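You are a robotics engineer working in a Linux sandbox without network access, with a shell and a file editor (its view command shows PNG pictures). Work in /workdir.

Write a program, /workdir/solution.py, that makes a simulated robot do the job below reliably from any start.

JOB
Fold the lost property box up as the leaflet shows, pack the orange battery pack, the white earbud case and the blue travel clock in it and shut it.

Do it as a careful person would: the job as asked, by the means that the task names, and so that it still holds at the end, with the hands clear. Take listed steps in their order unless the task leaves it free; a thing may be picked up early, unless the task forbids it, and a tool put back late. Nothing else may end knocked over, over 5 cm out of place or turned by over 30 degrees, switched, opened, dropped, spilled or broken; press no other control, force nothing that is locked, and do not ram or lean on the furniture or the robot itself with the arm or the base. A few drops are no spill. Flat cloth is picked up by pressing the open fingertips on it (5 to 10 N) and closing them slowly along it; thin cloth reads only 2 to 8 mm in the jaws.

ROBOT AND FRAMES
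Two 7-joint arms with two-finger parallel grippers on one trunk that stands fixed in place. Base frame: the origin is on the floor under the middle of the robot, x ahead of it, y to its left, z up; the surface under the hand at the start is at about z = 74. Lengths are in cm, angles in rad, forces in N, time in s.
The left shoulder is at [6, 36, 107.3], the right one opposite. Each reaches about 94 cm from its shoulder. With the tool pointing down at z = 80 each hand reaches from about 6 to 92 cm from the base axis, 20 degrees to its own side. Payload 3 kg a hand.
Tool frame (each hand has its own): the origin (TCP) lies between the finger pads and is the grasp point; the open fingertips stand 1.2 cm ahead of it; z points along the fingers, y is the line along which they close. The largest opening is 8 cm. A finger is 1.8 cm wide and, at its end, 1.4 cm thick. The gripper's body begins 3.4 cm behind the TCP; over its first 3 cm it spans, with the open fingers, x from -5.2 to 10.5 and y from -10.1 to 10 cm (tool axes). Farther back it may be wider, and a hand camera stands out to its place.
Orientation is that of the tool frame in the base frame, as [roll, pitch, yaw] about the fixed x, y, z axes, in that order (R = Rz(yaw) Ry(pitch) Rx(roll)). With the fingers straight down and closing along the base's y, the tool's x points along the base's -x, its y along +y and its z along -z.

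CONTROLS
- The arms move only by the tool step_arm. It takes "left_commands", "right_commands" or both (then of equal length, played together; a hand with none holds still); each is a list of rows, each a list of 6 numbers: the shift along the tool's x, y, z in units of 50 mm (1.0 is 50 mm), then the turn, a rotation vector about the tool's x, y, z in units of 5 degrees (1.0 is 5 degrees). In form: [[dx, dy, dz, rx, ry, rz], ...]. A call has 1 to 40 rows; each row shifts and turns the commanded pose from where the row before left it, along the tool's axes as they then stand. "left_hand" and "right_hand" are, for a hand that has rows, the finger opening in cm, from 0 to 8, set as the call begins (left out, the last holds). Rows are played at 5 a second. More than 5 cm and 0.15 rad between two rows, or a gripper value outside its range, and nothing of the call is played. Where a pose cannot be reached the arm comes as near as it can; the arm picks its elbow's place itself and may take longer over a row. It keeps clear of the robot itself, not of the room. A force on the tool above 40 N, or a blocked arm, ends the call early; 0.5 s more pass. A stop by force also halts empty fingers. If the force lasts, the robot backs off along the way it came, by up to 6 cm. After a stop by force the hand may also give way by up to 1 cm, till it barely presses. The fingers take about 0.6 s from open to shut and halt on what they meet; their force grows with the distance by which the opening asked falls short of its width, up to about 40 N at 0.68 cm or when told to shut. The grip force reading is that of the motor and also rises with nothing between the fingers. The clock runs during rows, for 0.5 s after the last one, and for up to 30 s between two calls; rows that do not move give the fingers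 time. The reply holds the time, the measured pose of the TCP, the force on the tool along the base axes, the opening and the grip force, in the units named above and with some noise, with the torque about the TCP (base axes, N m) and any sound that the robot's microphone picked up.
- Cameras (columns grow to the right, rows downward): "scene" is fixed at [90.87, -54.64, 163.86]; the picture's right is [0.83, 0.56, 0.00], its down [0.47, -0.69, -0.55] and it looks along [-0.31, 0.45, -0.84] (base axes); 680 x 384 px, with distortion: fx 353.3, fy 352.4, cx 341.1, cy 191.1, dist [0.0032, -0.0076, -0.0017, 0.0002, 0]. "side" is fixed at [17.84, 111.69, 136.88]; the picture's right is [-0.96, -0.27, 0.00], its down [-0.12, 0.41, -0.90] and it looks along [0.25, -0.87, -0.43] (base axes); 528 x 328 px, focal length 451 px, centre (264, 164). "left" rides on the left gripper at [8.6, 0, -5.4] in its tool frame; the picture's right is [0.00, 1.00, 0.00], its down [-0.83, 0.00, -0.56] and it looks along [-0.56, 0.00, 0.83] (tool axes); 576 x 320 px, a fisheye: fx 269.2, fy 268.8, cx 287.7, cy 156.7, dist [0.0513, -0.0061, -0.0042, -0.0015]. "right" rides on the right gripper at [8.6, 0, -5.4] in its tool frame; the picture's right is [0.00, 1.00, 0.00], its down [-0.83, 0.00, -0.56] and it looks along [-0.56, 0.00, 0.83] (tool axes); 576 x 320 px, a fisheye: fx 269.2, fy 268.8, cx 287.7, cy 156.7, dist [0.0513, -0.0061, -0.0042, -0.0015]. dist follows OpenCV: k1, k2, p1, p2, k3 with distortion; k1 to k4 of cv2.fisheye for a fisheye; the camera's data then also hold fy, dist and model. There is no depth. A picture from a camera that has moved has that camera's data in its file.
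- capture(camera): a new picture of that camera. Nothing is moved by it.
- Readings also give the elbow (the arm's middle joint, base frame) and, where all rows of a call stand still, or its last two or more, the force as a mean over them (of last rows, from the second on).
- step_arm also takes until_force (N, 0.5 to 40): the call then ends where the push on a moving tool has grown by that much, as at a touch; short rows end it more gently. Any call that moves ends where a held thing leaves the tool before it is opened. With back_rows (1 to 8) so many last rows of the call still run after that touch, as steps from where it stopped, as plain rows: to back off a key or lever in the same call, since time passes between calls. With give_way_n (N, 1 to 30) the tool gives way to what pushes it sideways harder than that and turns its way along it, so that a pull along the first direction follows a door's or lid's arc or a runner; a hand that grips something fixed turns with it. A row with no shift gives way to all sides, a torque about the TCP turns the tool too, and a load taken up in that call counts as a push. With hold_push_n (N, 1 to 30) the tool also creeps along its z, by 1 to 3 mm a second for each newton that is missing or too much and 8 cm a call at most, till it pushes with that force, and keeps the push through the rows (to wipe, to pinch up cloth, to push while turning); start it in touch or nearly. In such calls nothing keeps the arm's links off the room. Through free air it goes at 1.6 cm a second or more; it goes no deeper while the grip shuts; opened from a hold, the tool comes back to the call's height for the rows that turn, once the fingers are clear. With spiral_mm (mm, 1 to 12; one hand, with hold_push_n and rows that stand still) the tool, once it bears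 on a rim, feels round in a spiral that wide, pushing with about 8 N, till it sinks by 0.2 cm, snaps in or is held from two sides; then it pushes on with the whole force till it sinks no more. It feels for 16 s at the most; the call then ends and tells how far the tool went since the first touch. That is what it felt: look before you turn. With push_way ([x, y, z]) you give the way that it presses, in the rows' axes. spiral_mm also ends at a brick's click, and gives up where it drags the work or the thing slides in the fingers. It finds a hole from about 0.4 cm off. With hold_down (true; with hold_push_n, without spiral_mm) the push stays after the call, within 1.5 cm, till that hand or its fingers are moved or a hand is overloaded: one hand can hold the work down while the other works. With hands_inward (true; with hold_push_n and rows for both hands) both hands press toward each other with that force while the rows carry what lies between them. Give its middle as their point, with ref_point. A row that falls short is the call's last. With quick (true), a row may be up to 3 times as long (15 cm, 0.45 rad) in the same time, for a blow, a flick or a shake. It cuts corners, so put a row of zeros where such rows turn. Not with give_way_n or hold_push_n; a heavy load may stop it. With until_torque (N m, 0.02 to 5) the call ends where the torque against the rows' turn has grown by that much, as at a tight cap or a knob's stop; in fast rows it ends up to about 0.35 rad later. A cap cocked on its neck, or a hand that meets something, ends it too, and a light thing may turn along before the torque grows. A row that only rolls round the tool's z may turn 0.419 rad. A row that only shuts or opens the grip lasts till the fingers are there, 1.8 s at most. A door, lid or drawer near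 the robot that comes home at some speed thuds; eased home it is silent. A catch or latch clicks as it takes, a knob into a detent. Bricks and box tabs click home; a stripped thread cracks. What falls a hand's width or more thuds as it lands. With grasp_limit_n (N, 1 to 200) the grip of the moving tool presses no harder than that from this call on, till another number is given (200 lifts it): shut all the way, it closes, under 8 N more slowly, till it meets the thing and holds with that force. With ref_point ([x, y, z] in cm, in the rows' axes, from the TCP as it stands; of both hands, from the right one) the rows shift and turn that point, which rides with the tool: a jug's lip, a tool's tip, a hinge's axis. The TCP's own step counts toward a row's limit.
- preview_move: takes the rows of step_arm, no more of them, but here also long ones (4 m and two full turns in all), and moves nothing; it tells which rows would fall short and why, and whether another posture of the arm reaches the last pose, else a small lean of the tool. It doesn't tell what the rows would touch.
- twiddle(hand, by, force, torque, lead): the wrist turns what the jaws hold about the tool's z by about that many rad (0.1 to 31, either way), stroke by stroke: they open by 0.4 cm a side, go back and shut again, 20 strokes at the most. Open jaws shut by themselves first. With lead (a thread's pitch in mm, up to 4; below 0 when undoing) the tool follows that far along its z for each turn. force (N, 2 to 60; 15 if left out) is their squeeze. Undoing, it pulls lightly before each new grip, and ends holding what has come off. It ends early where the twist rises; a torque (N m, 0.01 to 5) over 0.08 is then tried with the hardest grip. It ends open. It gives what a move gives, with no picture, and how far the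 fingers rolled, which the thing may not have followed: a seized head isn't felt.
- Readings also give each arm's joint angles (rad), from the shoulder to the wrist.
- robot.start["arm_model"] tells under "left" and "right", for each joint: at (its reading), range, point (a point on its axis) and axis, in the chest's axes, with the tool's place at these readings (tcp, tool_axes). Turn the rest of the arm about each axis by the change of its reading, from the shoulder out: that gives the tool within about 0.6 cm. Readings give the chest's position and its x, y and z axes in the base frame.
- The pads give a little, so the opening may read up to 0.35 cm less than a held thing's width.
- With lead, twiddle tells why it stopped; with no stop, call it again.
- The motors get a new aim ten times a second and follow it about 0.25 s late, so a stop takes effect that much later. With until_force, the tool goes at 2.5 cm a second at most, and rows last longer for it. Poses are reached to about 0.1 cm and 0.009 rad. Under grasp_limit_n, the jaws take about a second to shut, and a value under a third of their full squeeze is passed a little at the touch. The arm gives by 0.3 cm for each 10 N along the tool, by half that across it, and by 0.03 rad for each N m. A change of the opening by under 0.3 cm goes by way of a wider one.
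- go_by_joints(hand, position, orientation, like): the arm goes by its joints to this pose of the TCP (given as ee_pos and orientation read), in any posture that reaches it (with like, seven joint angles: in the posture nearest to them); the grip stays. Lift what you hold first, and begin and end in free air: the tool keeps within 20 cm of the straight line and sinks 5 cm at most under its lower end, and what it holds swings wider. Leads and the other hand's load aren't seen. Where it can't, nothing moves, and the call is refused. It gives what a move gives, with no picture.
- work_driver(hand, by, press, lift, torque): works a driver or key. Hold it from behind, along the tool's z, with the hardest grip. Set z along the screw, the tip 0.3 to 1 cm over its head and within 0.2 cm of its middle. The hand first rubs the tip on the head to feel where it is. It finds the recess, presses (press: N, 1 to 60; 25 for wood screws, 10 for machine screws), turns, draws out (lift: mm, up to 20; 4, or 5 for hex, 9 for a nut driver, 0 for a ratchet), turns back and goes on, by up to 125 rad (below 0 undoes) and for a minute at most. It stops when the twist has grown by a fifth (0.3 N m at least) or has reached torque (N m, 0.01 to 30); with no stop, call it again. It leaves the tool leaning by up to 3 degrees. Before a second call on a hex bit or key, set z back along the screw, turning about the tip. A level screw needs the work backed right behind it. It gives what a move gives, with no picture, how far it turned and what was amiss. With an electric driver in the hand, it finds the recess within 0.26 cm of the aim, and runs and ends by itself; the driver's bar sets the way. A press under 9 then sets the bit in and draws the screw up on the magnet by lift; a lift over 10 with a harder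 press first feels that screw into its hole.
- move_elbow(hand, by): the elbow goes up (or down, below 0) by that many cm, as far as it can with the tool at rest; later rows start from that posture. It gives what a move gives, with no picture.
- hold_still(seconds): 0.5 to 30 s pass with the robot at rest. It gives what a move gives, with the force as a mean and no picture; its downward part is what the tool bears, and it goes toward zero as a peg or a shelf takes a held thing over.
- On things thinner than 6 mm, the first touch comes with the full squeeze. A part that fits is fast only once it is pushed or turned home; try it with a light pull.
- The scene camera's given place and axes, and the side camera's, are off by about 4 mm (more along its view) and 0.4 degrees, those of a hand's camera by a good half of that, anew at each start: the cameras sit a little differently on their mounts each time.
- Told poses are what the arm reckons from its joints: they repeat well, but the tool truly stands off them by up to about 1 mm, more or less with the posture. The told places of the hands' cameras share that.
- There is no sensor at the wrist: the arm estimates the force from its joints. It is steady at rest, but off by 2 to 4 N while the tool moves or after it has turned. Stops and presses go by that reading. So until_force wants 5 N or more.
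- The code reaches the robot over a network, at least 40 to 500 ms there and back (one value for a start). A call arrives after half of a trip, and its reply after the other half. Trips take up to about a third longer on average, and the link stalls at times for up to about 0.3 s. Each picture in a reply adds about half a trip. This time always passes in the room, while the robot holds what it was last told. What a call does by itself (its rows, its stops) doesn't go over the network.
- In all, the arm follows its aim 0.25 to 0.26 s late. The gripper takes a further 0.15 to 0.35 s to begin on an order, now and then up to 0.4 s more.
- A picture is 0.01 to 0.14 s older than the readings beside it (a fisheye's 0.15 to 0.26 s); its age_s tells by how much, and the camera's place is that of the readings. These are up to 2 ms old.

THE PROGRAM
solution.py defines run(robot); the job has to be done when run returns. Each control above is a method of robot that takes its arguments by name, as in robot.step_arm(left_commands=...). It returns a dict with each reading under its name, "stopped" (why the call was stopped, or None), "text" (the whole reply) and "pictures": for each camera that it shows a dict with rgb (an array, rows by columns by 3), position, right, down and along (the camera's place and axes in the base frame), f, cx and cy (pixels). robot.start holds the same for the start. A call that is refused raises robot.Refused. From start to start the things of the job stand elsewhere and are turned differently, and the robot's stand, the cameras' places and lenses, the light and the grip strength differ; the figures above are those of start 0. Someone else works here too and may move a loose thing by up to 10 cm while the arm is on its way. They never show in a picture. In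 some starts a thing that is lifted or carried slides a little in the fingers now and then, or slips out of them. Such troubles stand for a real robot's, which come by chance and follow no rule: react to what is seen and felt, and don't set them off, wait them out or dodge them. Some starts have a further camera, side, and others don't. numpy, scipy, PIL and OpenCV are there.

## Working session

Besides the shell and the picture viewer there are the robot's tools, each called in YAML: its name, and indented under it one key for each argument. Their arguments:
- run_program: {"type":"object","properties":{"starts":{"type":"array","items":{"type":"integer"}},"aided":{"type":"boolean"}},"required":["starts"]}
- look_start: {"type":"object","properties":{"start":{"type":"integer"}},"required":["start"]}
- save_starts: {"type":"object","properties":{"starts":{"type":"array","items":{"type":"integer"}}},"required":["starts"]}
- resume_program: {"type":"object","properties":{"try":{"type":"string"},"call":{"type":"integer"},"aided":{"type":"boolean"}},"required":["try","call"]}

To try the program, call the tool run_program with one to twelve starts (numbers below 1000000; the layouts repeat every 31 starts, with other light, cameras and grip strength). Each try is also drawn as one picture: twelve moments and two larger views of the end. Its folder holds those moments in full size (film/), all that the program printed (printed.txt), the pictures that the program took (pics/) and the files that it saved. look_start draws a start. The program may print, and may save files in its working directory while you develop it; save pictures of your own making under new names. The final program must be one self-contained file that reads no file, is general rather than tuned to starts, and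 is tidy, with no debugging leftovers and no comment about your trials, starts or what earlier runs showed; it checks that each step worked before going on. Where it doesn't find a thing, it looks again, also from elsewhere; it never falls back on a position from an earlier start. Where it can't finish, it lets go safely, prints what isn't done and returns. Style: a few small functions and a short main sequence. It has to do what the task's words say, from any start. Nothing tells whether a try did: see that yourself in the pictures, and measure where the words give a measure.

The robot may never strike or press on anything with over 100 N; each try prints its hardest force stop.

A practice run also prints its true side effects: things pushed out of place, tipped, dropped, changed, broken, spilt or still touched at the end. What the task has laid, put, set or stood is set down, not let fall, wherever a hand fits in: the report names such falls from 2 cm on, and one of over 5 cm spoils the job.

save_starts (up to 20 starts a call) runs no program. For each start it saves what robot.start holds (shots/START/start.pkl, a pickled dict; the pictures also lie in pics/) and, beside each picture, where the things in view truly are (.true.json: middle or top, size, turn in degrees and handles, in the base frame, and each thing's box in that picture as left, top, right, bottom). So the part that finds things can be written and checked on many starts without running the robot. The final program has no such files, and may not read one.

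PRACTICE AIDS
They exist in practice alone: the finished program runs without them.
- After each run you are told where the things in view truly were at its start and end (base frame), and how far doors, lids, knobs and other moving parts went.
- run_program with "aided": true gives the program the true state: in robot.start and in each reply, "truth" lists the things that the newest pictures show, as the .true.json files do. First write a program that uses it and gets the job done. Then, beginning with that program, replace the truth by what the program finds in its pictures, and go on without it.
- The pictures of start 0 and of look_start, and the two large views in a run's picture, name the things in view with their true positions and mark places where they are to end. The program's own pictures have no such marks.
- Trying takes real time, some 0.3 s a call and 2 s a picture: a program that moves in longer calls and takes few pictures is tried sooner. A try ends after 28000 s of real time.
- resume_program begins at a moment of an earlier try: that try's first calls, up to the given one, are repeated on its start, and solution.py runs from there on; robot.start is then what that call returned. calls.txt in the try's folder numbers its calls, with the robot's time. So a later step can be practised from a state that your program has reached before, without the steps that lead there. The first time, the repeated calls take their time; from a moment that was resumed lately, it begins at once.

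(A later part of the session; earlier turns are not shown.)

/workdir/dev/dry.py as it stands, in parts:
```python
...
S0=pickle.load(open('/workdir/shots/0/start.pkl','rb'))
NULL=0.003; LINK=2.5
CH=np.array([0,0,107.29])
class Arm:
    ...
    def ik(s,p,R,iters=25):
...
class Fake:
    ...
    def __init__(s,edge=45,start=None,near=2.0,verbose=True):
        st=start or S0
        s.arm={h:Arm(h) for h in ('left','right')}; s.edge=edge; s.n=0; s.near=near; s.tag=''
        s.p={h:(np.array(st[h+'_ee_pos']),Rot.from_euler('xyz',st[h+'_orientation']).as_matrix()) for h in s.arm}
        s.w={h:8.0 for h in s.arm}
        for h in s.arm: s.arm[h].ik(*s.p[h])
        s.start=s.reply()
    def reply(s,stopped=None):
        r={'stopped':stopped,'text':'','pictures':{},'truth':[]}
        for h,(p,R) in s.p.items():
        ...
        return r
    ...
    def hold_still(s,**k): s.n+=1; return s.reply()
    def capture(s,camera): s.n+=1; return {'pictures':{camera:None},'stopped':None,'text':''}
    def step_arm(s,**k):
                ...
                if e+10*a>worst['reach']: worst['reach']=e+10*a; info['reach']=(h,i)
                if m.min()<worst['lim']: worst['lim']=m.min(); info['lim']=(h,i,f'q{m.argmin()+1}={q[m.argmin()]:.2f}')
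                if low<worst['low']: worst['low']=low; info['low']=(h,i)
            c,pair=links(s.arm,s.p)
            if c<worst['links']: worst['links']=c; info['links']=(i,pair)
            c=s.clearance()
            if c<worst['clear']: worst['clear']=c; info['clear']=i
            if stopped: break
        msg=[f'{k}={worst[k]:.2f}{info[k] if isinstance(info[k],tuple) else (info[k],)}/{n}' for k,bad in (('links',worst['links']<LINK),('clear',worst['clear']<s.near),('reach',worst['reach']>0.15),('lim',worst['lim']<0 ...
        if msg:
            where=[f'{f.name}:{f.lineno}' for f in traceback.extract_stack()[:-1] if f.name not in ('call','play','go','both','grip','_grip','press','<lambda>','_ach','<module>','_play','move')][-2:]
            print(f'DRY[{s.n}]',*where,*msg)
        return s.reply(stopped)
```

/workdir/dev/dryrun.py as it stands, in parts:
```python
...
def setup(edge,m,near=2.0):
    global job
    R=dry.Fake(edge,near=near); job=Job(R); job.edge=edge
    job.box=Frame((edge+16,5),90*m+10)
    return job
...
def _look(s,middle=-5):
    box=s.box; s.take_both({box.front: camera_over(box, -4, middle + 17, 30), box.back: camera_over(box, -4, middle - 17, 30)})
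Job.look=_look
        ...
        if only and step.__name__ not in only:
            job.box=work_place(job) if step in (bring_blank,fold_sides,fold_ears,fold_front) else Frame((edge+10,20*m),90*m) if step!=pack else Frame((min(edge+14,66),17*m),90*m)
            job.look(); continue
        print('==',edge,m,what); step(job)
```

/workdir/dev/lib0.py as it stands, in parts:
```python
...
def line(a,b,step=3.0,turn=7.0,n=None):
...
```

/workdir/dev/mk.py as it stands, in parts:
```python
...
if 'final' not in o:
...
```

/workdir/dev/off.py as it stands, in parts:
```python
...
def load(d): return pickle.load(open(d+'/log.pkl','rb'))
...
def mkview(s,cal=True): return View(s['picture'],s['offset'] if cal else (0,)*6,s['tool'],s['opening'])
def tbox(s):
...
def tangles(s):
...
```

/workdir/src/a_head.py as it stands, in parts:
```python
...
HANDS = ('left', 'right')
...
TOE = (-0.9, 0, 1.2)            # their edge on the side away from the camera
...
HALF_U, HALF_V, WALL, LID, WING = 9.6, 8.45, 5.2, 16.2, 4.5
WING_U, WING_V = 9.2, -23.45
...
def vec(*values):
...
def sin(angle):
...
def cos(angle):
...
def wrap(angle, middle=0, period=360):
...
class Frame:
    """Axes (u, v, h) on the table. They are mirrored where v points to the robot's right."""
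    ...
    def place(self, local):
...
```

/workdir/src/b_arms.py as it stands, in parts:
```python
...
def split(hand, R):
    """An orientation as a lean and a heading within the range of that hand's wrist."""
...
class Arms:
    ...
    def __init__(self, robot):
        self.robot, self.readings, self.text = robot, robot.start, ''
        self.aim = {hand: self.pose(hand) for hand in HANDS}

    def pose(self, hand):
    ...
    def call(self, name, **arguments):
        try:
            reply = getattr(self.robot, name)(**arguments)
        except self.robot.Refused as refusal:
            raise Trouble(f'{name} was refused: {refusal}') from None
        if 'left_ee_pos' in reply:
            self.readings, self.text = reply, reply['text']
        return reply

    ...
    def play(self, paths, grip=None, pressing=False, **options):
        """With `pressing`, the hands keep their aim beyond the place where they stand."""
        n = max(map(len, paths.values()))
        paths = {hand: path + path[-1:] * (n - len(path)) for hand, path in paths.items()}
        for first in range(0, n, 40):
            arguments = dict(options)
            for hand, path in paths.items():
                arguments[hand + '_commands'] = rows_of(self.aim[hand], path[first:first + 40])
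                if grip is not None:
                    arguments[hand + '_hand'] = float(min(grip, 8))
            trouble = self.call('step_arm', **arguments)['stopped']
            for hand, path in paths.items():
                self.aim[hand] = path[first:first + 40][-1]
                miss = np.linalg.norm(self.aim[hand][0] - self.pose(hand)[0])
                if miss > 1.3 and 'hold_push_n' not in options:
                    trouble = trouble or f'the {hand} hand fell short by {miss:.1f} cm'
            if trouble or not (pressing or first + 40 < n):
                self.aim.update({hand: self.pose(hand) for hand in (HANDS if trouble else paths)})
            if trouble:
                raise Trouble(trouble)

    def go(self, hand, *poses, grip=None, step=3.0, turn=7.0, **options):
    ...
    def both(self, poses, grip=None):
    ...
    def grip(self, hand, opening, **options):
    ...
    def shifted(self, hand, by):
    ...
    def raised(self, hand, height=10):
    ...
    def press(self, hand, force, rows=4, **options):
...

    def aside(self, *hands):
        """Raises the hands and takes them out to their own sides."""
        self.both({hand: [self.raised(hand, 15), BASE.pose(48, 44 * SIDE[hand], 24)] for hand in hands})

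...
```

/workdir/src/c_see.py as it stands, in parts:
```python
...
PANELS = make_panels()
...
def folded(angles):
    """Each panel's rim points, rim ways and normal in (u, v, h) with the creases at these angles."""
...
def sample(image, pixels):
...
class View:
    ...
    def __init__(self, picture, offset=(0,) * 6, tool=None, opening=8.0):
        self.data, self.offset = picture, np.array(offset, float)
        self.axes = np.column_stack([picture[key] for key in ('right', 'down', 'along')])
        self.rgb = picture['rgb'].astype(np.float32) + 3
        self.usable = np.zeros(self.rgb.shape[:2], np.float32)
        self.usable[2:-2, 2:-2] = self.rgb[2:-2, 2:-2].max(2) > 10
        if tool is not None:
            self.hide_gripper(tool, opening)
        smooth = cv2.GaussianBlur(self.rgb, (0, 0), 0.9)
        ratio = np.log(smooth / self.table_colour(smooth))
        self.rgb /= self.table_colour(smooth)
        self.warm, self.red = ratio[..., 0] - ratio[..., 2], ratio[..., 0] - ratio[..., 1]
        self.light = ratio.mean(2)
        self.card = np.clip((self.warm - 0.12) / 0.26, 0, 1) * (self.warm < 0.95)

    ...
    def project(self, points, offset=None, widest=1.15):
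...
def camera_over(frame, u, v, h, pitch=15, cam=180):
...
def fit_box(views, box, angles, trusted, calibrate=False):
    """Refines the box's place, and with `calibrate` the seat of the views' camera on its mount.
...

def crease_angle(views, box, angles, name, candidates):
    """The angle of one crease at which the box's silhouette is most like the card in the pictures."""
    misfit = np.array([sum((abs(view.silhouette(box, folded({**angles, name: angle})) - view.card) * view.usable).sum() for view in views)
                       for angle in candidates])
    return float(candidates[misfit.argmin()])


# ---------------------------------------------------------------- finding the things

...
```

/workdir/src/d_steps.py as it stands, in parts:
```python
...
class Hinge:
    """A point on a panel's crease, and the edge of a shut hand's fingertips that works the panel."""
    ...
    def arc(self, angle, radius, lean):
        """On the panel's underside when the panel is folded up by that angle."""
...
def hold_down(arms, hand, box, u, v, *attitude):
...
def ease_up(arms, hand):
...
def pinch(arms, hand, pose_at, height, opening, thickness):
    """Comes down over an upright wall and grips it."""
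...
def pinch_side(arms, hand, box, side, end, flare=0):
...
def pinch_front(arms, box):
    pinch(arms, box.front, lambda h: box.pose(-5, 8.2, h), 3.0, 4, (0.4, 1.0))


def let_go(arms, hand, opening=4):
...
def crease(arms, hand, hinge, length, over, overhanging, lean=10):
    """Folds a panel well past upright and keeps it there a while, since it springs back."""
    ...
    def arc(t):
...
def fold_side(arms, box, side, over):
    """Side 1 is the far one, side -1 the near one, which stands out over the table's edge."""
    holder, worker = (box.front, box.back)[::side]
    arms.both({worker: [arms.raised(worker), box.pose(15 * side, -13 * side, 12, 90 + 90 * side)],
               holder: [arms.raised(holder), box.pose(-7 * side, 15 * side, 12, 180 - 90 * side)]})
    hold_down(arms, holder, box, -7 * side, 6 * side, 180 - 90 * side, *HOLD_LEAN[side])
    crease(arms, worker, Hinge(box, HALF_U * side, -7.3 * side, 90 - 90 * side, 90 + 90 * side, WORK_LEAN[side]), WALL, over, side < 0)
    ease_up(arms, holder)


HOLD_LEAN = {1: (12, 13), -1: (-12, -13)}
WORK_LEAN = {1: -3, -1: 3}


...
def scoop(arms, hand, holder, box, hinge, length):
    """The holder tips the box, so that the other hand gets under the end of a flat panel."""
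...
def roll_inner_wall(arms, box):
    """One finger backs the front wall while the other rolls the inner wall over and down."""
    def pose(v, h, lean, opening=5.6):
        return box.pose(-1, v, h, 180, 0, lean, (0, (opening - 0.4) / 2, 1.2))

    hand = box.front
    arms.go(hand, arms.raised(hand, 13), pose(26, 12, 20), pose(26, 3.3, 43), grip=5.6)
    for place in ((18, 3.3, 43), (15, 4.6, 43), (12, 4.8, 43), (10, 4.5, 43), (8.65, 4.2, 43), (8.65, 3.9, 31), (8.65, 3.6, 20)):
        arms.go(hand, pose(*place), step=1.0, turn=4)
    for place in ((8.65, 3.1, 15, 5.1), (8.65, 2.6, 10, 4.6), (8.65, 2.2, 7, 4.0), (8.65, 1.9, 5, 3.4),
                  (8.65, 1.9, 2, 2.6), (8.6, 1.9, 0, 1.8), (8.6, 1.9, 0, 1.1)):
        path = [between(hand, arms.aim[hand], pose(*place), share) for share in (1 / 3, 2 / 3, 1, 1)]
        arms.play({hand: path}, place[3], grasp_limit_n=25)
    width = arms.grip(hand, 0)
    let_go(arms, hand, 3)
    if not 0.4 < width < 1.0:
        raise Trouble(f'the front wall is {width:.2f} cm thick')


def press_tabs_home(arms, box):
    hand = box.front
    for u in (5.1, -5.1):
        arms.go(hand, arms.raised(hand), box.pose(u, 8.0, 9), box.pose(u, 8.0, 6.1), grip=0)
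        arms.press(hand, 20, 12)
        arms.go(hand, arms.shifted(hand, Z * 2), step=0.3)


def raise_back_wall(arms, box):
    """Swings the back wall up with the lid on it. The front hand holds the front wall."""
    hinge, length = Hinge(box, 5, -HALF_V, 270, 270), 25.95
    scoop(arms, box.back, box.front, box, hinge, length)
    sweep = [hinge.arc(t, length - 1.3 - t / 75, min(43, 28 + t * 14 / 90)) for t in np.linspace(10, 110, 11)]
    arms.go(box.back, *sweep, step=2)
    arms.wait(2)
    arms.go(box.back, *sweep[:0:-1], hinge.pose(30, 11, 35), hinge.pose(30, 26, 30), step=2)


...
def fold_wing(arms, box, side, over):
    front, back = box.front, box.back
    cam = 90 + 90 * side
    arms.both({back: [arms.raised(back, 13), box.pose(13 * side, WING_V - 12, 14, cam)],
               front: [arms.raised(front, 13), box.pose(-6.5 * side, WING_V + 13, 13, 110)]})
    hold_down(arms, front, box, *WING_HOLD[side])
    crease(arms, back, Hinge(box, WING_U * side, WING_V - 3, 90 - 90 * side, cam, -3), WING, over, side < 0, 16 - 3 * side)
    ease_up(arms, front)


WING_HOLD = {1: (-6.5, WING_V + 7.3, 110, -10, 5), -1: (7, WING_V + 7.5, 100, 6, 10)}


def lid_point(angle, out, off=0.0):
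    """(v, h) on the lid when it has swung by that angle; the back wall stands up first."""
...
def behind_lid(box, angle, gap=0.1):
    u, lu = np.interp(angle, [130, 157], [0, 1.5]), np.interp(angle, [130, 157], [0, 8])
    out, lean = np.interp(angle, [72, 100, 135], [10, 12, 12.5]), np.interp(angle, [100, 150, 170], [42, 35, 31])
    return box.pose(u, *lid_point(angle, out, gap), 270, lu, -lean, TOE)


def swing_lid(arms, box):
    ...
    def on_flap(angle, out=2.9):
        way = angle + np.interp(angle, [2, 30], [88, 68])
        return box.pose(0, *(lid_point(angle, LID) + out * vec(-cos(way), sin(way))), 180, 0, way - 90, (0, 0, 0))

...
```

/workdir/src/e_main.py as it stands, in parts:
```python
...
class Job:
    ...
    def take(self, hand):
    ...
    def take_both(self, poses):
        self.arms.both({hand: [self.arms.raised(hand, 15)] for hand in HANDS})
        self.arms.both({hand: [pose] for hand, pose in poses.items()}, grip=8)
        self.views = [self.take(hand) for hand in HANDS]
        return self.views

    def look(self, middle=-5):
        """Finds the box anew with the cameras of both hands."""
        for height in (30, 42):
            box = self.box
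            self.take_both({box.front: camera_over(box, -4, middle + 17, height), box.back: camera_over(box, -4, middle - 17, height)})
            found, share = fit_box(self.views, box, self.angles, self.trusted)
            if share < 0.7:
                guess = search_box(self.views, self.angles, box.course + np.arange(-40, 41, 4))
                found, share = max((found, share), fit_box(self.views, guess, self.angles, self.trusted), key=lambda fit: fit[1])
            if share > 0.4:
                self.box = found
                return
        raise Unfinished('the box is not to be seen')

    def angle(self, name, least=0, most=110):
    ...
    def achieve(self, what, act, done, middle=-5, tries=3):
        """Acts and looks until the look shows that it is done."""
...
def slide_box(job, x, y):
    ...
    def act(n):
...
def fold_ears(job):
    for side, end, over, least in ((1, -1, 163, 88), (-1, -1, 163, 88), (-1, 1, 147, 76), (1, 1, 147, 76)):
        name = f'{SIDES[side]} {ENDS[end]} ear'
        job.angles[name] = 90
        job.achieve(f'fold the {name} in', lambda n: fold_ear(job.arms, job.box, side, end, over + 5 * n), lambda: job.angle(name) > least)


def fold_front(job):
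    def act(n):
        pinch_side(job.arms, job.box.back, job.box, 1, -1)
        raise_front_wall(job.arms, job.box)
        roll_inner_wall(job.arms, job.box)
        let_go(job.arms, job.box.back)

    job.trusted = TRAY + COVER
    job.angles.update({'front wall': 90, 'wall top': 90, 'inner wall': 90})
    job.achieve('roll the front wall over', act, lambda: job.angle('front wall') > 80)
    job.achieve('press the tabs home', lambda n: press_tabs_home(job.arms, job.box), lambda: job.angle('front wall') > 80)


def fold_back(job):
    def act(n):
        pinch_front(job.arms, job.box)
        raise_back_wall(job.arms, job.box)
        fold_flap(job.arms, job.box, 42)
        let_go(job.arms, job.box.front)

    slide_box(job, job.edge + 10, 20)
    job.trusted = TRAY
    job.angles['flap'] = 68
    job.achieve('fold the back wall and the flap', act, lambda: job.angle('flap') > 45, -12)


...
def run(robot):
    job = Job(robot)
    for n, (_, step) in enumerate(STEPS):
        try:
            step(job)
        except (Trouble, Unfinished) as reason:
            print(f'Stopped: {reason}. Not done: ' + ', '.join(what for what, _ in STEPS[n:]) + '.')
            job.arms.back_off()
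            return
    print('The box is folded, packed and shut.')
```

View /workdir/tmp/a.png

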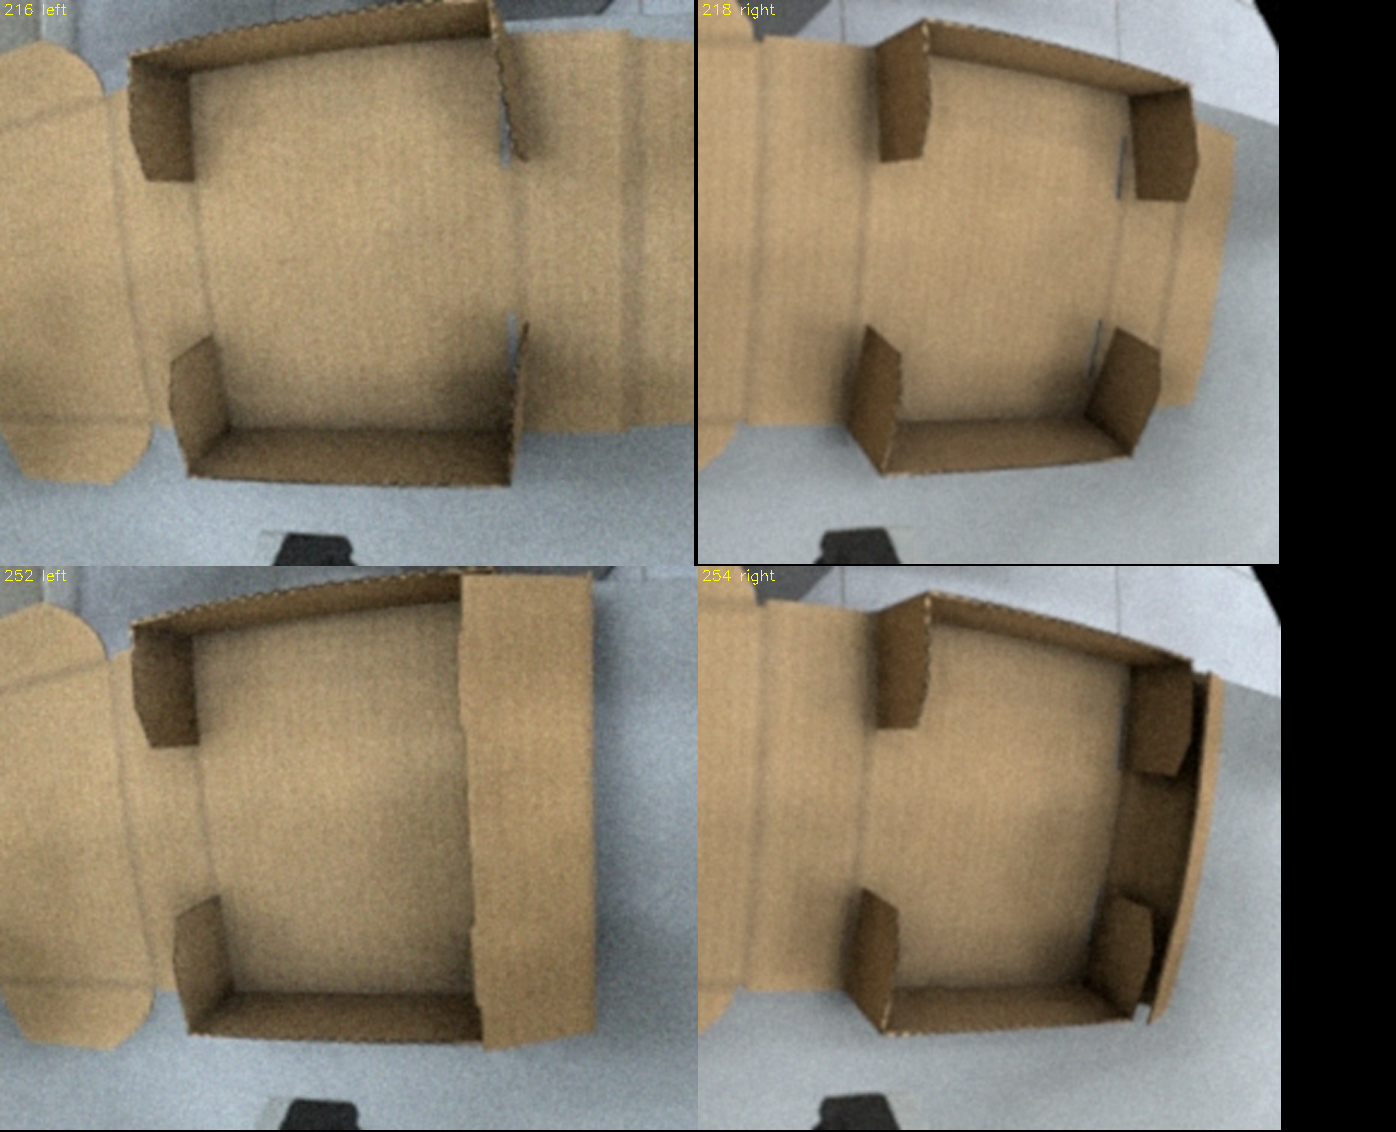

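```bash
cd /workdir; python3 - <<'E'
p='src/c_see.py'; s=open(p).read()
a=s.index('def crease_angle'); b=s.index('# ---------------------------------------------------------------- finding the things')
s=s[:a]+'''def edge_strength(view, box, shapes, names):
    """How strongly the picture changes across the outlines of these panels, summed along them."""
    points, ways = (np.vstack([shapes[name][i] for name in names]) for i in (0, 1))
    pixels = view.project(box.place(points))
    along = view.project(box.place(points + ways * 0.2)) - pixels
    across = along[:, ::-1] * vec(1, -1) / (np.linalg.norm(along, axis=1, keepdims=True) + 0.3)
    change = np.linalg.norm(sample(view.tone, pixels + 1.5 * across) - sample(view.tone, pixels - 1.5 * across), axis=1)
    return (np.minimum(change, 0.3) * (sample(view.usable, pixels) > 0.99)).sum()


def crease_angle(views, box, angles, name, candidates):
    """The angle of one crease at which its panel's outline best follows the edges in the pictures."""
    names = [name] + [child for child, panel in PANELS.items() if panel[0] == name]
    strength = [sum(edge_strength(view, box, shapes, names) for view in views)
                for shapes in (folded({**angles, name: angle}) for angle in candidates)]
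    return float(candidates[np.argmax(strength)])


'''+s[b:]
s=s.replace("""        self.card = np.clip(""","""        self.tone = np.dstack([self.light, self.warm])
        self.card = np.clip(""")
open(p,'w').write(s)
E
cat > tmp/t5.py <<'E'
exec(open('/workdir/dev/off.py').read())
def short(n): return ''.join(w[0] for w in n.split()).upper() if ' ' in n else n
for d in sorted(glob.glob(f'runs/{sys.argv[1]}*')):
    L,S=load(d); S=[s for s in S if s['tag'].endswith('look') and 'bring' not in s['tag']]
    for a,b in zip(S[0::2],S[1::2]):
        V=[mkview(a),mkview(b)]; A=tangles(b); tb=tbox(b)
        box,sh=fit_box(V,Frame(*b['box']),b['angles'],b['trusted'])
        out=f"{b['n']} {b['tag'][:10]} sh={sh:.2f} {((box.origin-tb.origin)@tb.axes)[:2]} {wrap(box.course-tb.course):.1f}"
        for name in PANELS:
            if name in ('floor','wall top','inner wall') or abs(A.get(name,0))<2: continue
            others={k:(v if PANELS[k][0]!=name else b['angles'].get(k,0)) for k,v in A.items()}
            out+=f" {short(name)} {A[name]:.0f}/{crease_angle(V,box,others,name,np.arange(-40 if 'ear' in name else 0,121,2)):.0f}"
        print(out)
E
time python3 tmp/t5.py 034
```

```text
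116 fold_sides sh=0.92 [-0.02  0.13] -0.2 FS 11/12
133 fold_sides sh=0.92 [-0.03  0.02] -0.1 NS 91/90 NBE -29/-30 NFE -20/-20 FS 11/12
150 fold_sides sh=0.93 [0.01 0.12] -0.3 NS 91/92 NBE -29/-30 NFE -20/-20 FS 91/114 FBE -23/-22 FFE -28/-26
167 fold_ears/ sh=0.93 [-0.06  0.11] -0.5 NS 91/90 NBE -29/-20 NFE -20/-22 FS 85/86 FBE 92/90 FFE -28/-26
184 fold_ears/ sh=0.94 [-0.03  0.07] -0.4 NS 85/84 NBE 93/90 NFE -20/-18 FS 85/86 FBE 92/90 FFE -28/-26
201 fold_ears/ sh=0.90 [-0.05  0.05] -0.3 NS 85/84 NBE 93/90 NFE 82/84 FS 85/86 FBE 92/90 FFE -28/-26
218 fold_ears/ sh=0.90 [-0.05  0.06] -0.4 NS 85/84 NBE 93/90 NFE 82/84 FS 85/84 FBE 92/90 FFE 84/86
254 fold_front sh=0.52 [0.23 0.06] -1.3 FW 51/48 NS 88/84 NBE 92/88 NFE 87/96 FS 89/92 FBE 92/90 FFE 87/52
282 fold_front sh=0.90 [0.05 0.04] -0.7 FW 51/50 NS 90/88 NBE 91/88 NFE 88/90 FS 89/88 FBE 92/90 FFE 87/90
310 fold_front sh=0.93 [-0.03  0.02] -0.3 FW 51/50 NS 90/90 NBE 91/88 NFE 88/0 FS 90/90 FBE 92/90 FFE 88/90
real	0m6.134s
user	0m6.241s
sys	0m0.080s
```

```bash
cd /workdir; python3 - <<'E'
p='src/c_see.py'; s=open(p).read()
a=s.index('def edge_strength'); b=s.index('# ---------------------------------------------------------------- finding the things')
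s=s[:a]+'''def edge_strength(view, box, shape):
    """How strongly the picture changes across a panel's outline, summed along it."""
    pixels = view.project(box.place(shape[0]))
    along = view.project(box.place(shape[0] + shape[1] * 0.2)) - pixels
    across = along[:, ::-1] * vec(1, -1) / (np.linalg.norm(along, axis=1, keepdims=True) + 0.3)
    change = np.linalg.norm(sample(view.tone, pixels + 1.5 * across) - sample(view.tone, pixels - 1.5 * across), axis=1)
    return (np.minimum(change, 0.3) * (sample(view.usable, pixels) > 0.99)).sum()


def crease_angle(views, box, angles, name, candidates):
    """The angle of one crease at which its panel's outline best follows the edges in the pictures."""
    shapes = [folded({**angles, name: angle})[name] for angle in candidates]
    return float(candidates[np.argmax([sum(edge_strength(view, box, shape) for view in views) for shape in shapes])])


'''+s[b:]
open(p,'w').write(s)

p='src/b_arms.py'; s=open(p).read()
s=s.replace("self.robot, self.readings, self.text = robot, robot.start, ''","self.robot, self.readings, self.clicks = robot, robot.start, 0")
s=s.replace("""            self.readings, self.text = reply, reply['text']
""","""            self.readings = reply
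        self.clicks += sum(line.count('click') for line in reply['text'].splitlines() if 'heard' in line)
""")
s=s.replace("miss > 1.3 and","miss > 0.9 and")
s=s.replace('''    def aside(self''','''    def untwist(self, hand):
        """Undoes the twist that the upper arm gathers as it works, with the hand staying in place."""
        q = self.readings[hand + '_joint angles']
        if abs(q[2]) > 0.6:
            self.call('go_by_joints', hand=hand, position=list(self.readings[hand + '_ee_pos']),
                      orientation=list(self.readings[hand + '_orientation']), like=[q[0] + q[2], q[1], 0, q[3], 0, q[5], q[6]])
            self.aim[hand] = self.pose(hand)

    def aside(self''')
open(p,'w').write(s)

p='src/d_steps.py'; s=open(p).read()
a=s.index("    width = arms.grip(hand, 0)\n    let_go(arms, hand, 3)"); b=s.index('def raise_back_wall')
s=s[:a]+'''    arms.grip(hand, 0.62)
    press_tabs_home(arms, box, -1)


def press_tabs_home(arms, box, u):
    """With the fingers astride the double wall, the palm presses the wall's top down."""
    hand = box.front
    arms.go(hand, box.pose(u, 8.2, 1.35), step=0.2)
    arms.press(hand, 22, 12)
    arms.go(hand, arms.shifted(hand, Z * 0.1))
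    let_go(arms, hand, 3)


'''+s[b:]
open(p,'w').write(s)

p='src/e_main.py'; s=open(p).read()
s=s.replace("""        self.views = [self.take(hand) for hand in HANDS]
""","""        self.views = [self.take(hand) for hand in HANDS]
        for hand in HANDS:
            self.arms.untwist(hand)
""")
s=s.replace("for height in (30, 42):","for height in (31, 42):").replace("camera_over(box, -4, middle + 17, height), box.back: camera_over(box, -4, middle - 17, height)","camera_over(box, -6, middle + 17, height), box.back: camera_over(box, -6, middle - 17, height)")
s=s.replace("""        pinch_side(job.arms, job.box.back, job.box, 1, -1)
""","""        job.arms.aside(job.box.front)
        pinch_side(job.arms, job.box.back, job.box, 1, -1)
""")
s=s.replace("""    job.achieve('press the tabs home', lambda n: press_tabs_home(job.arms, job.box), lambda: job.angle('front wall') > 80)
""","")
s=s.replace("(1, -1, 163, 88), (-1, -1, 163, 88)","(1, -1, 163, 87), (-1, -1, 163, 87)")
open(p,'w').write(s)

p='dev/dry.py'; s=open(p).read()
s=s.replace("    def capture(s,camera)","""    def go_by_joints(s,hand,position,orientation,like):
        s.arm[hand].q=np.array(like); s.arm[hand].ik(*s.p[hand]); return s.reply()
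    def capture(s,camera)""")
a=s.index("        msg=[f'{k}="); 
s=s[:a]+'''        fr=[f for f in traceback.extract_stack()[:-1] if f.name not in ('call','play','go','both','grip','_grip','press','<lambda>','_ach','<module>','act','let_go','ease_up','pinch','reach_under','take_both')]
        for k,bad in (('links',worst['links']<LINK),('clear',worst['clear']<s.near),('reach',worst['reach']>0.15),('lim',worst['lim']<0.08),('low',worst['low']<-0.6)):
            key=(s.tag,k); v=worst[k]*(-1 if k=='reach' else 1)
            if bad and (key not in s.report or v<s.report[key][0]): s.report[key]=(v,f'{k}={worst[k]:.2f} {info[k]}/{n} @'+'/'.join(f'{f.name}:{f.lineno}' for f in fr[-2:]))
        s.worst={k:min(s.worst.get(k,99),worst[k]*(-1 if k=='reach' else 1)) for k in worst}
        return s.reply(stopped)
'''
s=s.replace("s.near=near; s.tag=''","s.near=near; s.tag=''; s.report={}; s.worst={}")
open(p,'w').write(s)
p='dev/dryrun.py'; s=open(p).read()
s=s.replace("camera_over(box, -4, middle + 17, 30), box.back: camera_over(box, -4, middle - 17, 30)","camera_over(box, -6, middle + 17, 31), box.back: camera_over(box, -6, middle - 17, 31)")
s=s.replace("    act(0)\n","    s.arms.robot.tag=what; act(0)\n")
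s=s.replace("print('==',edge,m,what); step(job)","step(job)\n    print('== edge',edge,m)\n    for (t,k),v in job.arms.robot.report.items(): print(' ',t,v[1])")
s=s.replace("job.box=Frame((edge+16,5),90*m+10)","job.box=Frame((edge+12,5),90*m+10)")
open(p,'w').write(s)
E
grep -h "heard" runs/030*/printed.txt | head -3
(python3 dev/dryrun.py 35 1 > tmp/d1.txt 2>&1 & python3 dev/dryrun.py 55 1 > tmp/d2.txt 2>&1; wait); cat tmp/d1.txt tmp/d2.txt
```

```text
  !![73] heard: click, click
== edge 35 1
  fold the near side up clear=1.20 1/9 @fold_side:723/crease:655
  fold the near back ear in links=-2.57 (0, (2, 2))/13 @fold_ears:1183/fold_ear:746
  fold the near front ear in links=-1.02 (16, (2, 2))/17 @fold_ears:1183/fold_ear:744
  roll the front wall over links=1.73 (2, (2, 2))/3 @fold_front:1196/roll_inner_wall:776
  roll the front wall over clear=-0.44 5/6 @roll_inner_wall:782/press_tabs_home:791
  fold the back wall and the flap lim=0.01 ('left', 0, 'q4=3.02')/8 @raise_back_wall:797/scoop:757
  fold the near wing lim=0.07 ('right', 1, 'q4=2.97')/16 @fold_wing:840/crease:648
  close the lid clear=0.40 23/24 @shut:1228/swing_lid:876
== edge 55 1
  fold the near side up clear=-0.60 2/9 @fold_side:723/crease:655
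  fold the near back ear in links=2.47 (18, (2, 2))/19 @fold_ears:1183/fold_ear:744
  fold the near front ear in links=1.65 (16, (2, 2))/17 @fold_ears:1183/fold_ear:744
  roll the front wall over clear=0.63 4/5 @fold_front:1196
  lift the far wing lim=0.02 ('right', 0, 'q4=0.52')/4 @start_far_wing:825/hold_down:594
  close the lid clear=0.40 23/24 @shut:1228/swing_lid:876
```

```bash
cd /workdir; cat > tmp/q2.py <<'E'
exec(open('/workdir/dev/off.py').read())
sys.path.insert(0,'dev'); import dry
L,S=load('runs/034_start0')
prev=None; rows=[]
for n,tag,name,args,r in L:
    if 'left_ee_pos' not in r: continue
    if prev and name=='step_arm' and not r['stopped']:
        for h in HANDS:
            if h+'_commands' in args: rows.append((n,h,np.array(prev[h+'_joint angles']),np.array(args[h+'_commands']),np.array(r[h+'_joint angles'])))
    prev=r
def sim(h,q,cmds):
    a=dry.Arm(h); a.q=q.copy(); p,R,_,_=a.fk(q)
    for c in cmds:
        p,R=p+R@c[:3]*5,R@Rotation.from_rotvec(c[3:]*5,degrees=True).as_matrix(); a.ik(p,R)
    return a
dry.NULL=0
out=[]
for n,h,q0,c,q1 in rows:
    a=sim(h,q0,c); x,Q,P,A=a.fk(q1); J=np.vstack([np.cross(A,x-P).T/30,A.T]); N=np.linalg.svd(J)[2][-1]; N*=np.sign(N[2])
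    e=(q1-a.q)@N; out.append((n,h[0],len(c),round(e,2),q0,q1))
    if abs(e)>0.15: print(*out[-1])
print(len(out),np.std([o[3] for o in out]))
E
python3 tmp/q2.py | tail -40
```

```text
121 l 16 -0.18 [ 0.7  -0.19  0.08  2.92  0.04  0.41 -2.4 ] [ 0.21  0.56  0.58  2.58 -2.1   0.61 -0.39]
168 r 14 0.17 [-1.52  0.27  1.83  2.4  -0.19  1.07  0.49] [-1.16  0.26  1.73  2.93 -0.6   0.19 -0.02]
173 r 18 -0.23 [ 0.3   0.28  0.33  2.89 -0.41 -0.12 -0.16] [ 0.17  0.41  0.44  2.61 -0.45  0.07 -0.15]
193 l 5 -0.18 [ 0.07  0.34  0.48  2.74 -0.06  0.02 -0.68] [-0.36  0.02  1.03  2.76  0.45  0.29 -1.02]
220 r 4 0.62 [-1.91 -0.52  2.41  2.2   1.23  0.68 -1.97] [-2.31 -0.53  2.85  2.17  1.15  0.49 -1.99]
221 r 5 0.59 [-2.31 -0.53  2.85  2.17  1.15  0.49 -1.99] [-2.32 -0.53  2.85  2.17  1.16  0.5  -1.99]
223 r 8 0.35 [-2.31 -0.53  2.85  2.17  1.16  0.5  -1.99] [-2.03 -0.38  2.71  2.31  1.66  0.21 -2.45]
229 l 22 -0.16 [-0.69  0.51  0.94  2.4  -0.56  0.45 -0.92] [-1.19  0.76  1.1   2.67  0.25  0.27 -0.46]
256 r 4 0.63 [-1.97 -0.5   2.47  2.2   1.21  0.65 -1.95] [-2.33 -0.55  2.87  2.17  1.18  0.48 -2.  ]
257 r 5 0.62 [-2.33 -0.55  2.87  2.17  1.18  0.48 -2.  ] [-2.33 -0.55  2.87  2.17  1.18  0.48 -2.  ]
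259 r 8 0.35 [-2.33 -0.55  2.87  2.17  1.18  0.48 -2.  ] [-2.02 -0.41  2.7   2.29  1.71  0.22 -2.49]
284 r 4 0.6 [-1.95 -0.5   2.46  2.21  1.22  0.65 -1.95] [-2.31 -0.56  2.86  2.17  1.22  0.47 -2.02]
285 r 5 0.6 [-2.31 -0.56  2.86  2.17  1.22  0.47 -2.02] [-2.31 -0.56  2.85  2.17  1.2   0.48 -2.01]
287 r 8 0.35 [-2.31 -0.56  2.85  2.17  1.2   0.48 -2.01] [-2.02 -0.41  2.7   2.3   1.72  0.21 -2.47]
273 0.10277833460649655
```

```bash
cd /workdir; sed -i 's/^NULL=0.003/NULL=0.0/' dev/dry.py; cat > dev/srch.py <<'E'
import itertools, multiprocessing as mp
exec(open('/workdir/dev/dryrun.py').read().split("if __name__")[0])
def trial(edge,box,fn,middle=-5):
    job=setup(edge,1); job.box=box; job.look(middle); R=job.arms.robot; R.worst={}; R.report={}
    fn(job); w=R.worst
    return f"e{edge}: c={w['clear']:.1f} l={w['links']:.1f} r={-w['reach']:.1f} q={w['lim']:.2f}"
def search(f,options):
    with mp.Pool(2) as p:
        for o,r in zip(options,p.imap(f,options)): print(o,r,flush=True)
E
cat > tmp/s2.py <<'E'
exec(open('/workdir/dev/srch.py').read())
def f(o):
    u,v,cam,lu,lv,wv,wl=o
    def fn(job):
        arms,box=job.arms,job.box; holder,worker=box.back,box.front
        arms.both({worker:[arms.raised(worker),box.pose(-15,13,12,0)],holder:[arms.raised(holder),box.pose(7,-15,12,cam)]})
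        hold_down(arms,holder,box,u,v,cam,lu,lv)
        crease(arms,worker,Hinge(box,-HALF_U,wv,180,0,wl),WALL,164,True); ease_up(arms,holder)
    return [trial(e,Frame((e+10,-(1+(e-35)/4)),90),fn) for e in (35,55)]
search(f,[(7,-6,270,-12,-13,7.3,3),(7,-7.5,270,-5,-18,7.3,5),(6,-7.5,270,0,-18,7.3,3),(6,-7.5,290,0,-15,7.3,3),(6,-7.5,250,0,-15,7.3,3),(5,-7.5,270,-3,-20,7.3,5),(6,-10,270,-3,-15,7.3,3)])
E
time python3 tmp/s2.py
```

```text
(7, -6, 270, -12, -13, 7.3, 3) ['e35: c=1.4 l=6.8 r=0.0 q=0.09', 'e55: c=0.0 l=5.3 r=0.0 q=0.67']
(7, -7.5, 270, -5, -18, 7.3, 5) ['e35: c=3.0 l=7.7 r=0.0 q=0.08', 'e55: c=3.4 l=8.4 r=0.0 q=0.66']
(6, -7.5, 270, 0, -18, 7.3, 3) ['e35: c=3.7 l=7.4 r=0.0 q=0.09', 'e55: c=3.7 l=8.2 r=0.0 q=0.67']
(6, -7.5, 290, 0, -15, 7.3, 3) ['e35: c=3.3 l=7.2 r=0.0 q=0.09', 'e55: c=3.5 l=7.8 r=0.0 q=0.67']
(6, -7.5, 250, 0, -15, 7.3, 3) ['e35: c=2.0 l=7.0 r=0.0 q=0.09', 'e55: c=2.0 l=7.2 r=0.0 q=0.67']
(5, -7.5, 270, -3, -20, 7.3, 5) ['e35: c=3.3 l=7.5 r=0.0 q=0.08', 'e55: c=3.7 l=8.6 r=0.0 q=0.66']
(6, -10, 270, -3, -15, 7.3, 3) ['e35: c=4.0 l=8.5 r=0.0 q=0.09', 'e55: c=4.4 l=9.2 r=0.0 q=0.67']
real	0m5.307s
user	0m9.069s
sys	0m0.089s
```

```bash
cd /workdir; cat > tmp/s3.py <<'E'
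exec(open('/workdir/dev/srch.py').read())
def f(o):
    pu,su,eu,top,tip=o
    def fn(job):
        arms,box=job.arms,job.box
        pinch(arms, box.front, lambda h: box.pose(pu, 8.2, h), 3.0, 4, (0.0, 1.0))
        hinge, length = Hinge(box, su, -HALF_V, 270, 270), 25.95
        scoop(arms, box.back, box.front, box, hinge, length)
        sweep = [Hinge(box, np.interp(t,[30,100],[su,eu]), -HALF_V, 270, 270).arc(t, length - 1.3 - t / 75, min(43, 28 + t * 14 / 90)) for t in np.linspace(10, top, 11)]
        arms.go(box.back, *sweep, step=2)
    return [trial(e,Frame((e+10,20-(e-35)*.3),90),fn) for e in (35,55)]
search(f,[(4,4,4,98,18),(4,4,-6,110,18),(0,6,8,110,18),(-2,6,7,110,18),(-3,6,7,110,18),(-2,6,7,106,18)])
def g(o):
    fu,bu,ang,out=o
    def fn(job):
        arms,box=job.arms,job.box
        def on_flap(angle, out=2.9):
            way = angle + np.interp(angle, [2, 30], [88, 68])
            return box.pose(fu, *(lid_point(angle, LID) + out * vec(-cos(way), sin(way))), 180, 0, way - 90, (0, 0, 0))
        def behind(angle,gap): return box.pose(bu, *lid_point(angle, out, gap), 270, 0, -42, TOE)
        front, back = box.front, box.back
        arms.aside(back)
        arms.go(front, arms.raised(front, 15), on_flap(2, 13), grip=8)
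        arms.go(front, on_flap(2)); arms.grip(front,0)
        arms.go(front, *map(on_flap, np.linspace(2, ang, 13)))
        arms.go(back, behind(ang, 14), behind(ang, 0.3), grip=0)
        arms.grip(front, 3)
        arms.go(front, on_flap(ang, 10))
    return [trial(e,Frame((min(e+14,66),17),90),fn) for e in (35,55)]
search(g,[(0,0,72,10),(0,0,80,10),(0,0,88,10),(0,0,80,8.5),(-3,3,80,10),(3,-3,80,10),(0,0,88,8.5)])
E
time python3 tmp/s3.py
```

```text
(4, 4, 4, 98, 18) ['e35: c=5.0 l=12.5 r=0.0 q=0.22', 'e55: c=5.0 l=12.5 r=0.0 q=0.73']
(4, 4, -6, 110, 18) ['e35: c=-0.9 l=5.1 r=0.0 q=0.22', 'e55: c=-0.9 l=5.1 r=0.0 q=0.73']
(0, 6, 8, 110, 18) ['e35: c=4.7 l=11.3 r=0.0 q=0.12', 'e55: c=4.7 l=11.3 r=0.0 q=0.65']
(-2, 6, 7, 110, 18) ['e35: c=5.4 l=11.7 r=0.0 q=0.08', 'e55: c=5.4 l=11.7 r=0.0 q=0.60']
(-3, 6, 7, 110, 18) ['e35: c=6.1 l=12.2 r=0.0 q=0.05', 'e55: c=6.1 l=12.2 r=0.0 q=0.58']
(-2, 6, 7, 106, 18) ['e35: c=6.0 l=13.2 r=0.0 q=0.08', 'e55: c=6.0 l=13.2 r=0.0 q=0.60']
(0, 0, 72, 10) ['e35: c=-0.2 l=7.1 r=0.0 q=0.42', 'e55: c=-0.2 l=8.7 r=0.0 q=0.47']
(0, 0, 80, 10) ['e35: c=0.6 l=10.6 r=0.0 q=0.42', 'e55: c=0.6 l=12.0 r=0.0 q=0.47']
(0, 0, 88, 10) ['e35: c=1.5 l=14.4 r=0.0 q=0.43', 'e55: c=1.5 l=13.7 r=0.0 q=0.47']
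(0, 0, 80, 8.5) ['e35: c=1.2 l=10.7 r=0.0 q=0.42', 'e55: c=1.2 l=12.1 r=0.0 q=0.47']
(-3, 3, 80, 10) ['e35: c=2.9 l=10.8 r=0.0 q=0.45', 'e55: c=2.9 l=12.4 r=0.0 q=0.47']
(3, -3, 80, 10) ['e35: c=2.9 l=11.6 r=0.0 q=0.38', 'e55: c=2.9 l=12.7 r=0.0 q=0.19']
(0, 0, 88, 8.5) ['e35: c=2.1 l=13.6 r=0.0 q=0.42', 'e55: c=2.1 l=13.7 r=0.0 q=0.47']
real	0m9.502s
user	0m16.913s
sys	0m0.124s
```

```bash
cd /workdir; python3 - <<'E'
p='src/d_steps.py'; s=open(p).read()
s=s.replace("""    hold_down(arms, holder, box, -7 * side, 6 * side, 180 - 90 * side, *HOLD_LEAN[side])
    crease(arms, worker, Hinge(box, HALF_U * side, -7.3 * side, 90 - 90 * side, 90 + 90 * side, WORK_LEAN[side]), WALL, over, side < 0)
    ease_up(arms, holder)


HOLD_LEAN = {1: (12, 13), -1: (-8, -18)}
WORK_LEAN = {1: -3, -1: 5}
""".replace("(-8, -18)","(-12, -13)").replace("-1: 5}","-1: 3}"),"""    hold_down(arms, holder, box, *{1: (-7, 6, 90, 12, 13), -1: (6, -7.5, 270, 0, -18)}[side])
    crease(arms, worker, Hinge(box, HALF_U * side, -7.3 * side, 90 - 90 * side, 90 + 90 * side, -3 * side), WALL, over, side < 0)
    ease_up(arms, holder)
""")
s=s.replace("""    hold_down(arms, front, box, *WING_HOLD[side])""","""    hold_down(arms, front, box, *{1: (-6.5, -16.1, 110, -10, 5), -1: (7, -16, 100, 6, 10)}[side])""")
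s=s.replace("""

WING_HOLD = {1: (-6.5, WING_V + 7.3, 110, -10, 5), -1: (7, WING_V + 7.5, 100, 6, 10)}
""","")
s=s.replace("box.pose(-5, 8.2, h), 3.0","box.pose(0, 8.2, h), 3.0").replace("Hinge(box, 5, -HALF_V, 270, 270)","Hinge(box, 6, -HALF_V, 270, 270)")
s=s.replace("u, lu = np.interp(angle, [130, 157], [0, 1.5]), np.interp(angle, [130, 157], [0, 8])","lu = np.interp(angle, [130, 157], [0, 8])")
s=s.replace("return box.pose(u, *lid_point(angle, out, gap), 270, lu, -lean, TOE)","return box.pose(2, *lid_point(angle, out, gap), 270, lu, -lean, TOE)")
s=s.replace("return box.pose(0, *(lid_point(angle, LID) + out","return box.pose(-3, *(lid_point(angle, LID) + out")
s=s.replace("""    arms.grip(hand, 0.62)
    press_tabs_home(arms, box, -1)
""","""    arms.grip(hand, 0.62)
""")
s=s.replace("def press_tabs_home(arms, box, u):","def press_tabs_home(arms, box):").replace("box.pose(u, 8.2, 1.35)","box.pose(-1, 8.2, 1.35)")
open(p,'w').write(s)
p='src/e_main.py'; s=open(p).read()
s=s.replace("""        let_go(job.arms, job.box.back)
""","""        let_go(job.arms, job.box.back)
        job.arms.aside(job.box.back)
        press_tabs_home(job.arms, job.box)
""")
s=s.replace("slide_box(job, job.edge + 10, 20)","slide_box(job, job.edge + 10, 20 - 0.3 * (job.edge - 35))")
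open(p,'w').write(s)
E
sed -i 's/Frame((edge+10,20\*m),90\*m)/Frame((edge+10,(20-.3*(edge-35))*m),90*m)/' dev/dryrun.py
(python3 dev/dryrun.py 35 1 > tmp/d1.txt 2>&1 & python3 dev/dryrun.py 55 -1 > tmp/d2.txt 2>&1; wait); cat tmp/d1.txt tmp/d2.txt; python3 dev/mk.py subst=1 resume=034:5
```

```text
== edge 35 1
  fold the near back ear in links=-3.47 (0, (2, 2))/13 @fold_ears:1175/fold_ear:742
  fold the near front ear in links=-1.79 (0, (2, 2))/10 @fold_ears:1175/fold_ear:742
  roll the front wall over links=1.24 (0, (2, 2))/4 @fold_front:1190/roll_inner_wall:776
  fold the near wing lim=0.07 ('right', 1, 'q4=2.97')/16 @fold_wing:835/crease:648
  close the lid clear=1.84 23/24 @shut:1222/swing_lid:868
== edge 55 -1
  fold the back wall and the flap clear=-0.06 0/40 @fold_back:1203/raise_back_wall:796
  close the lid clear=1.84 23/24 @shut:1222/swing_lid:868
resume /workdir/runs/034_start0 call 218
```

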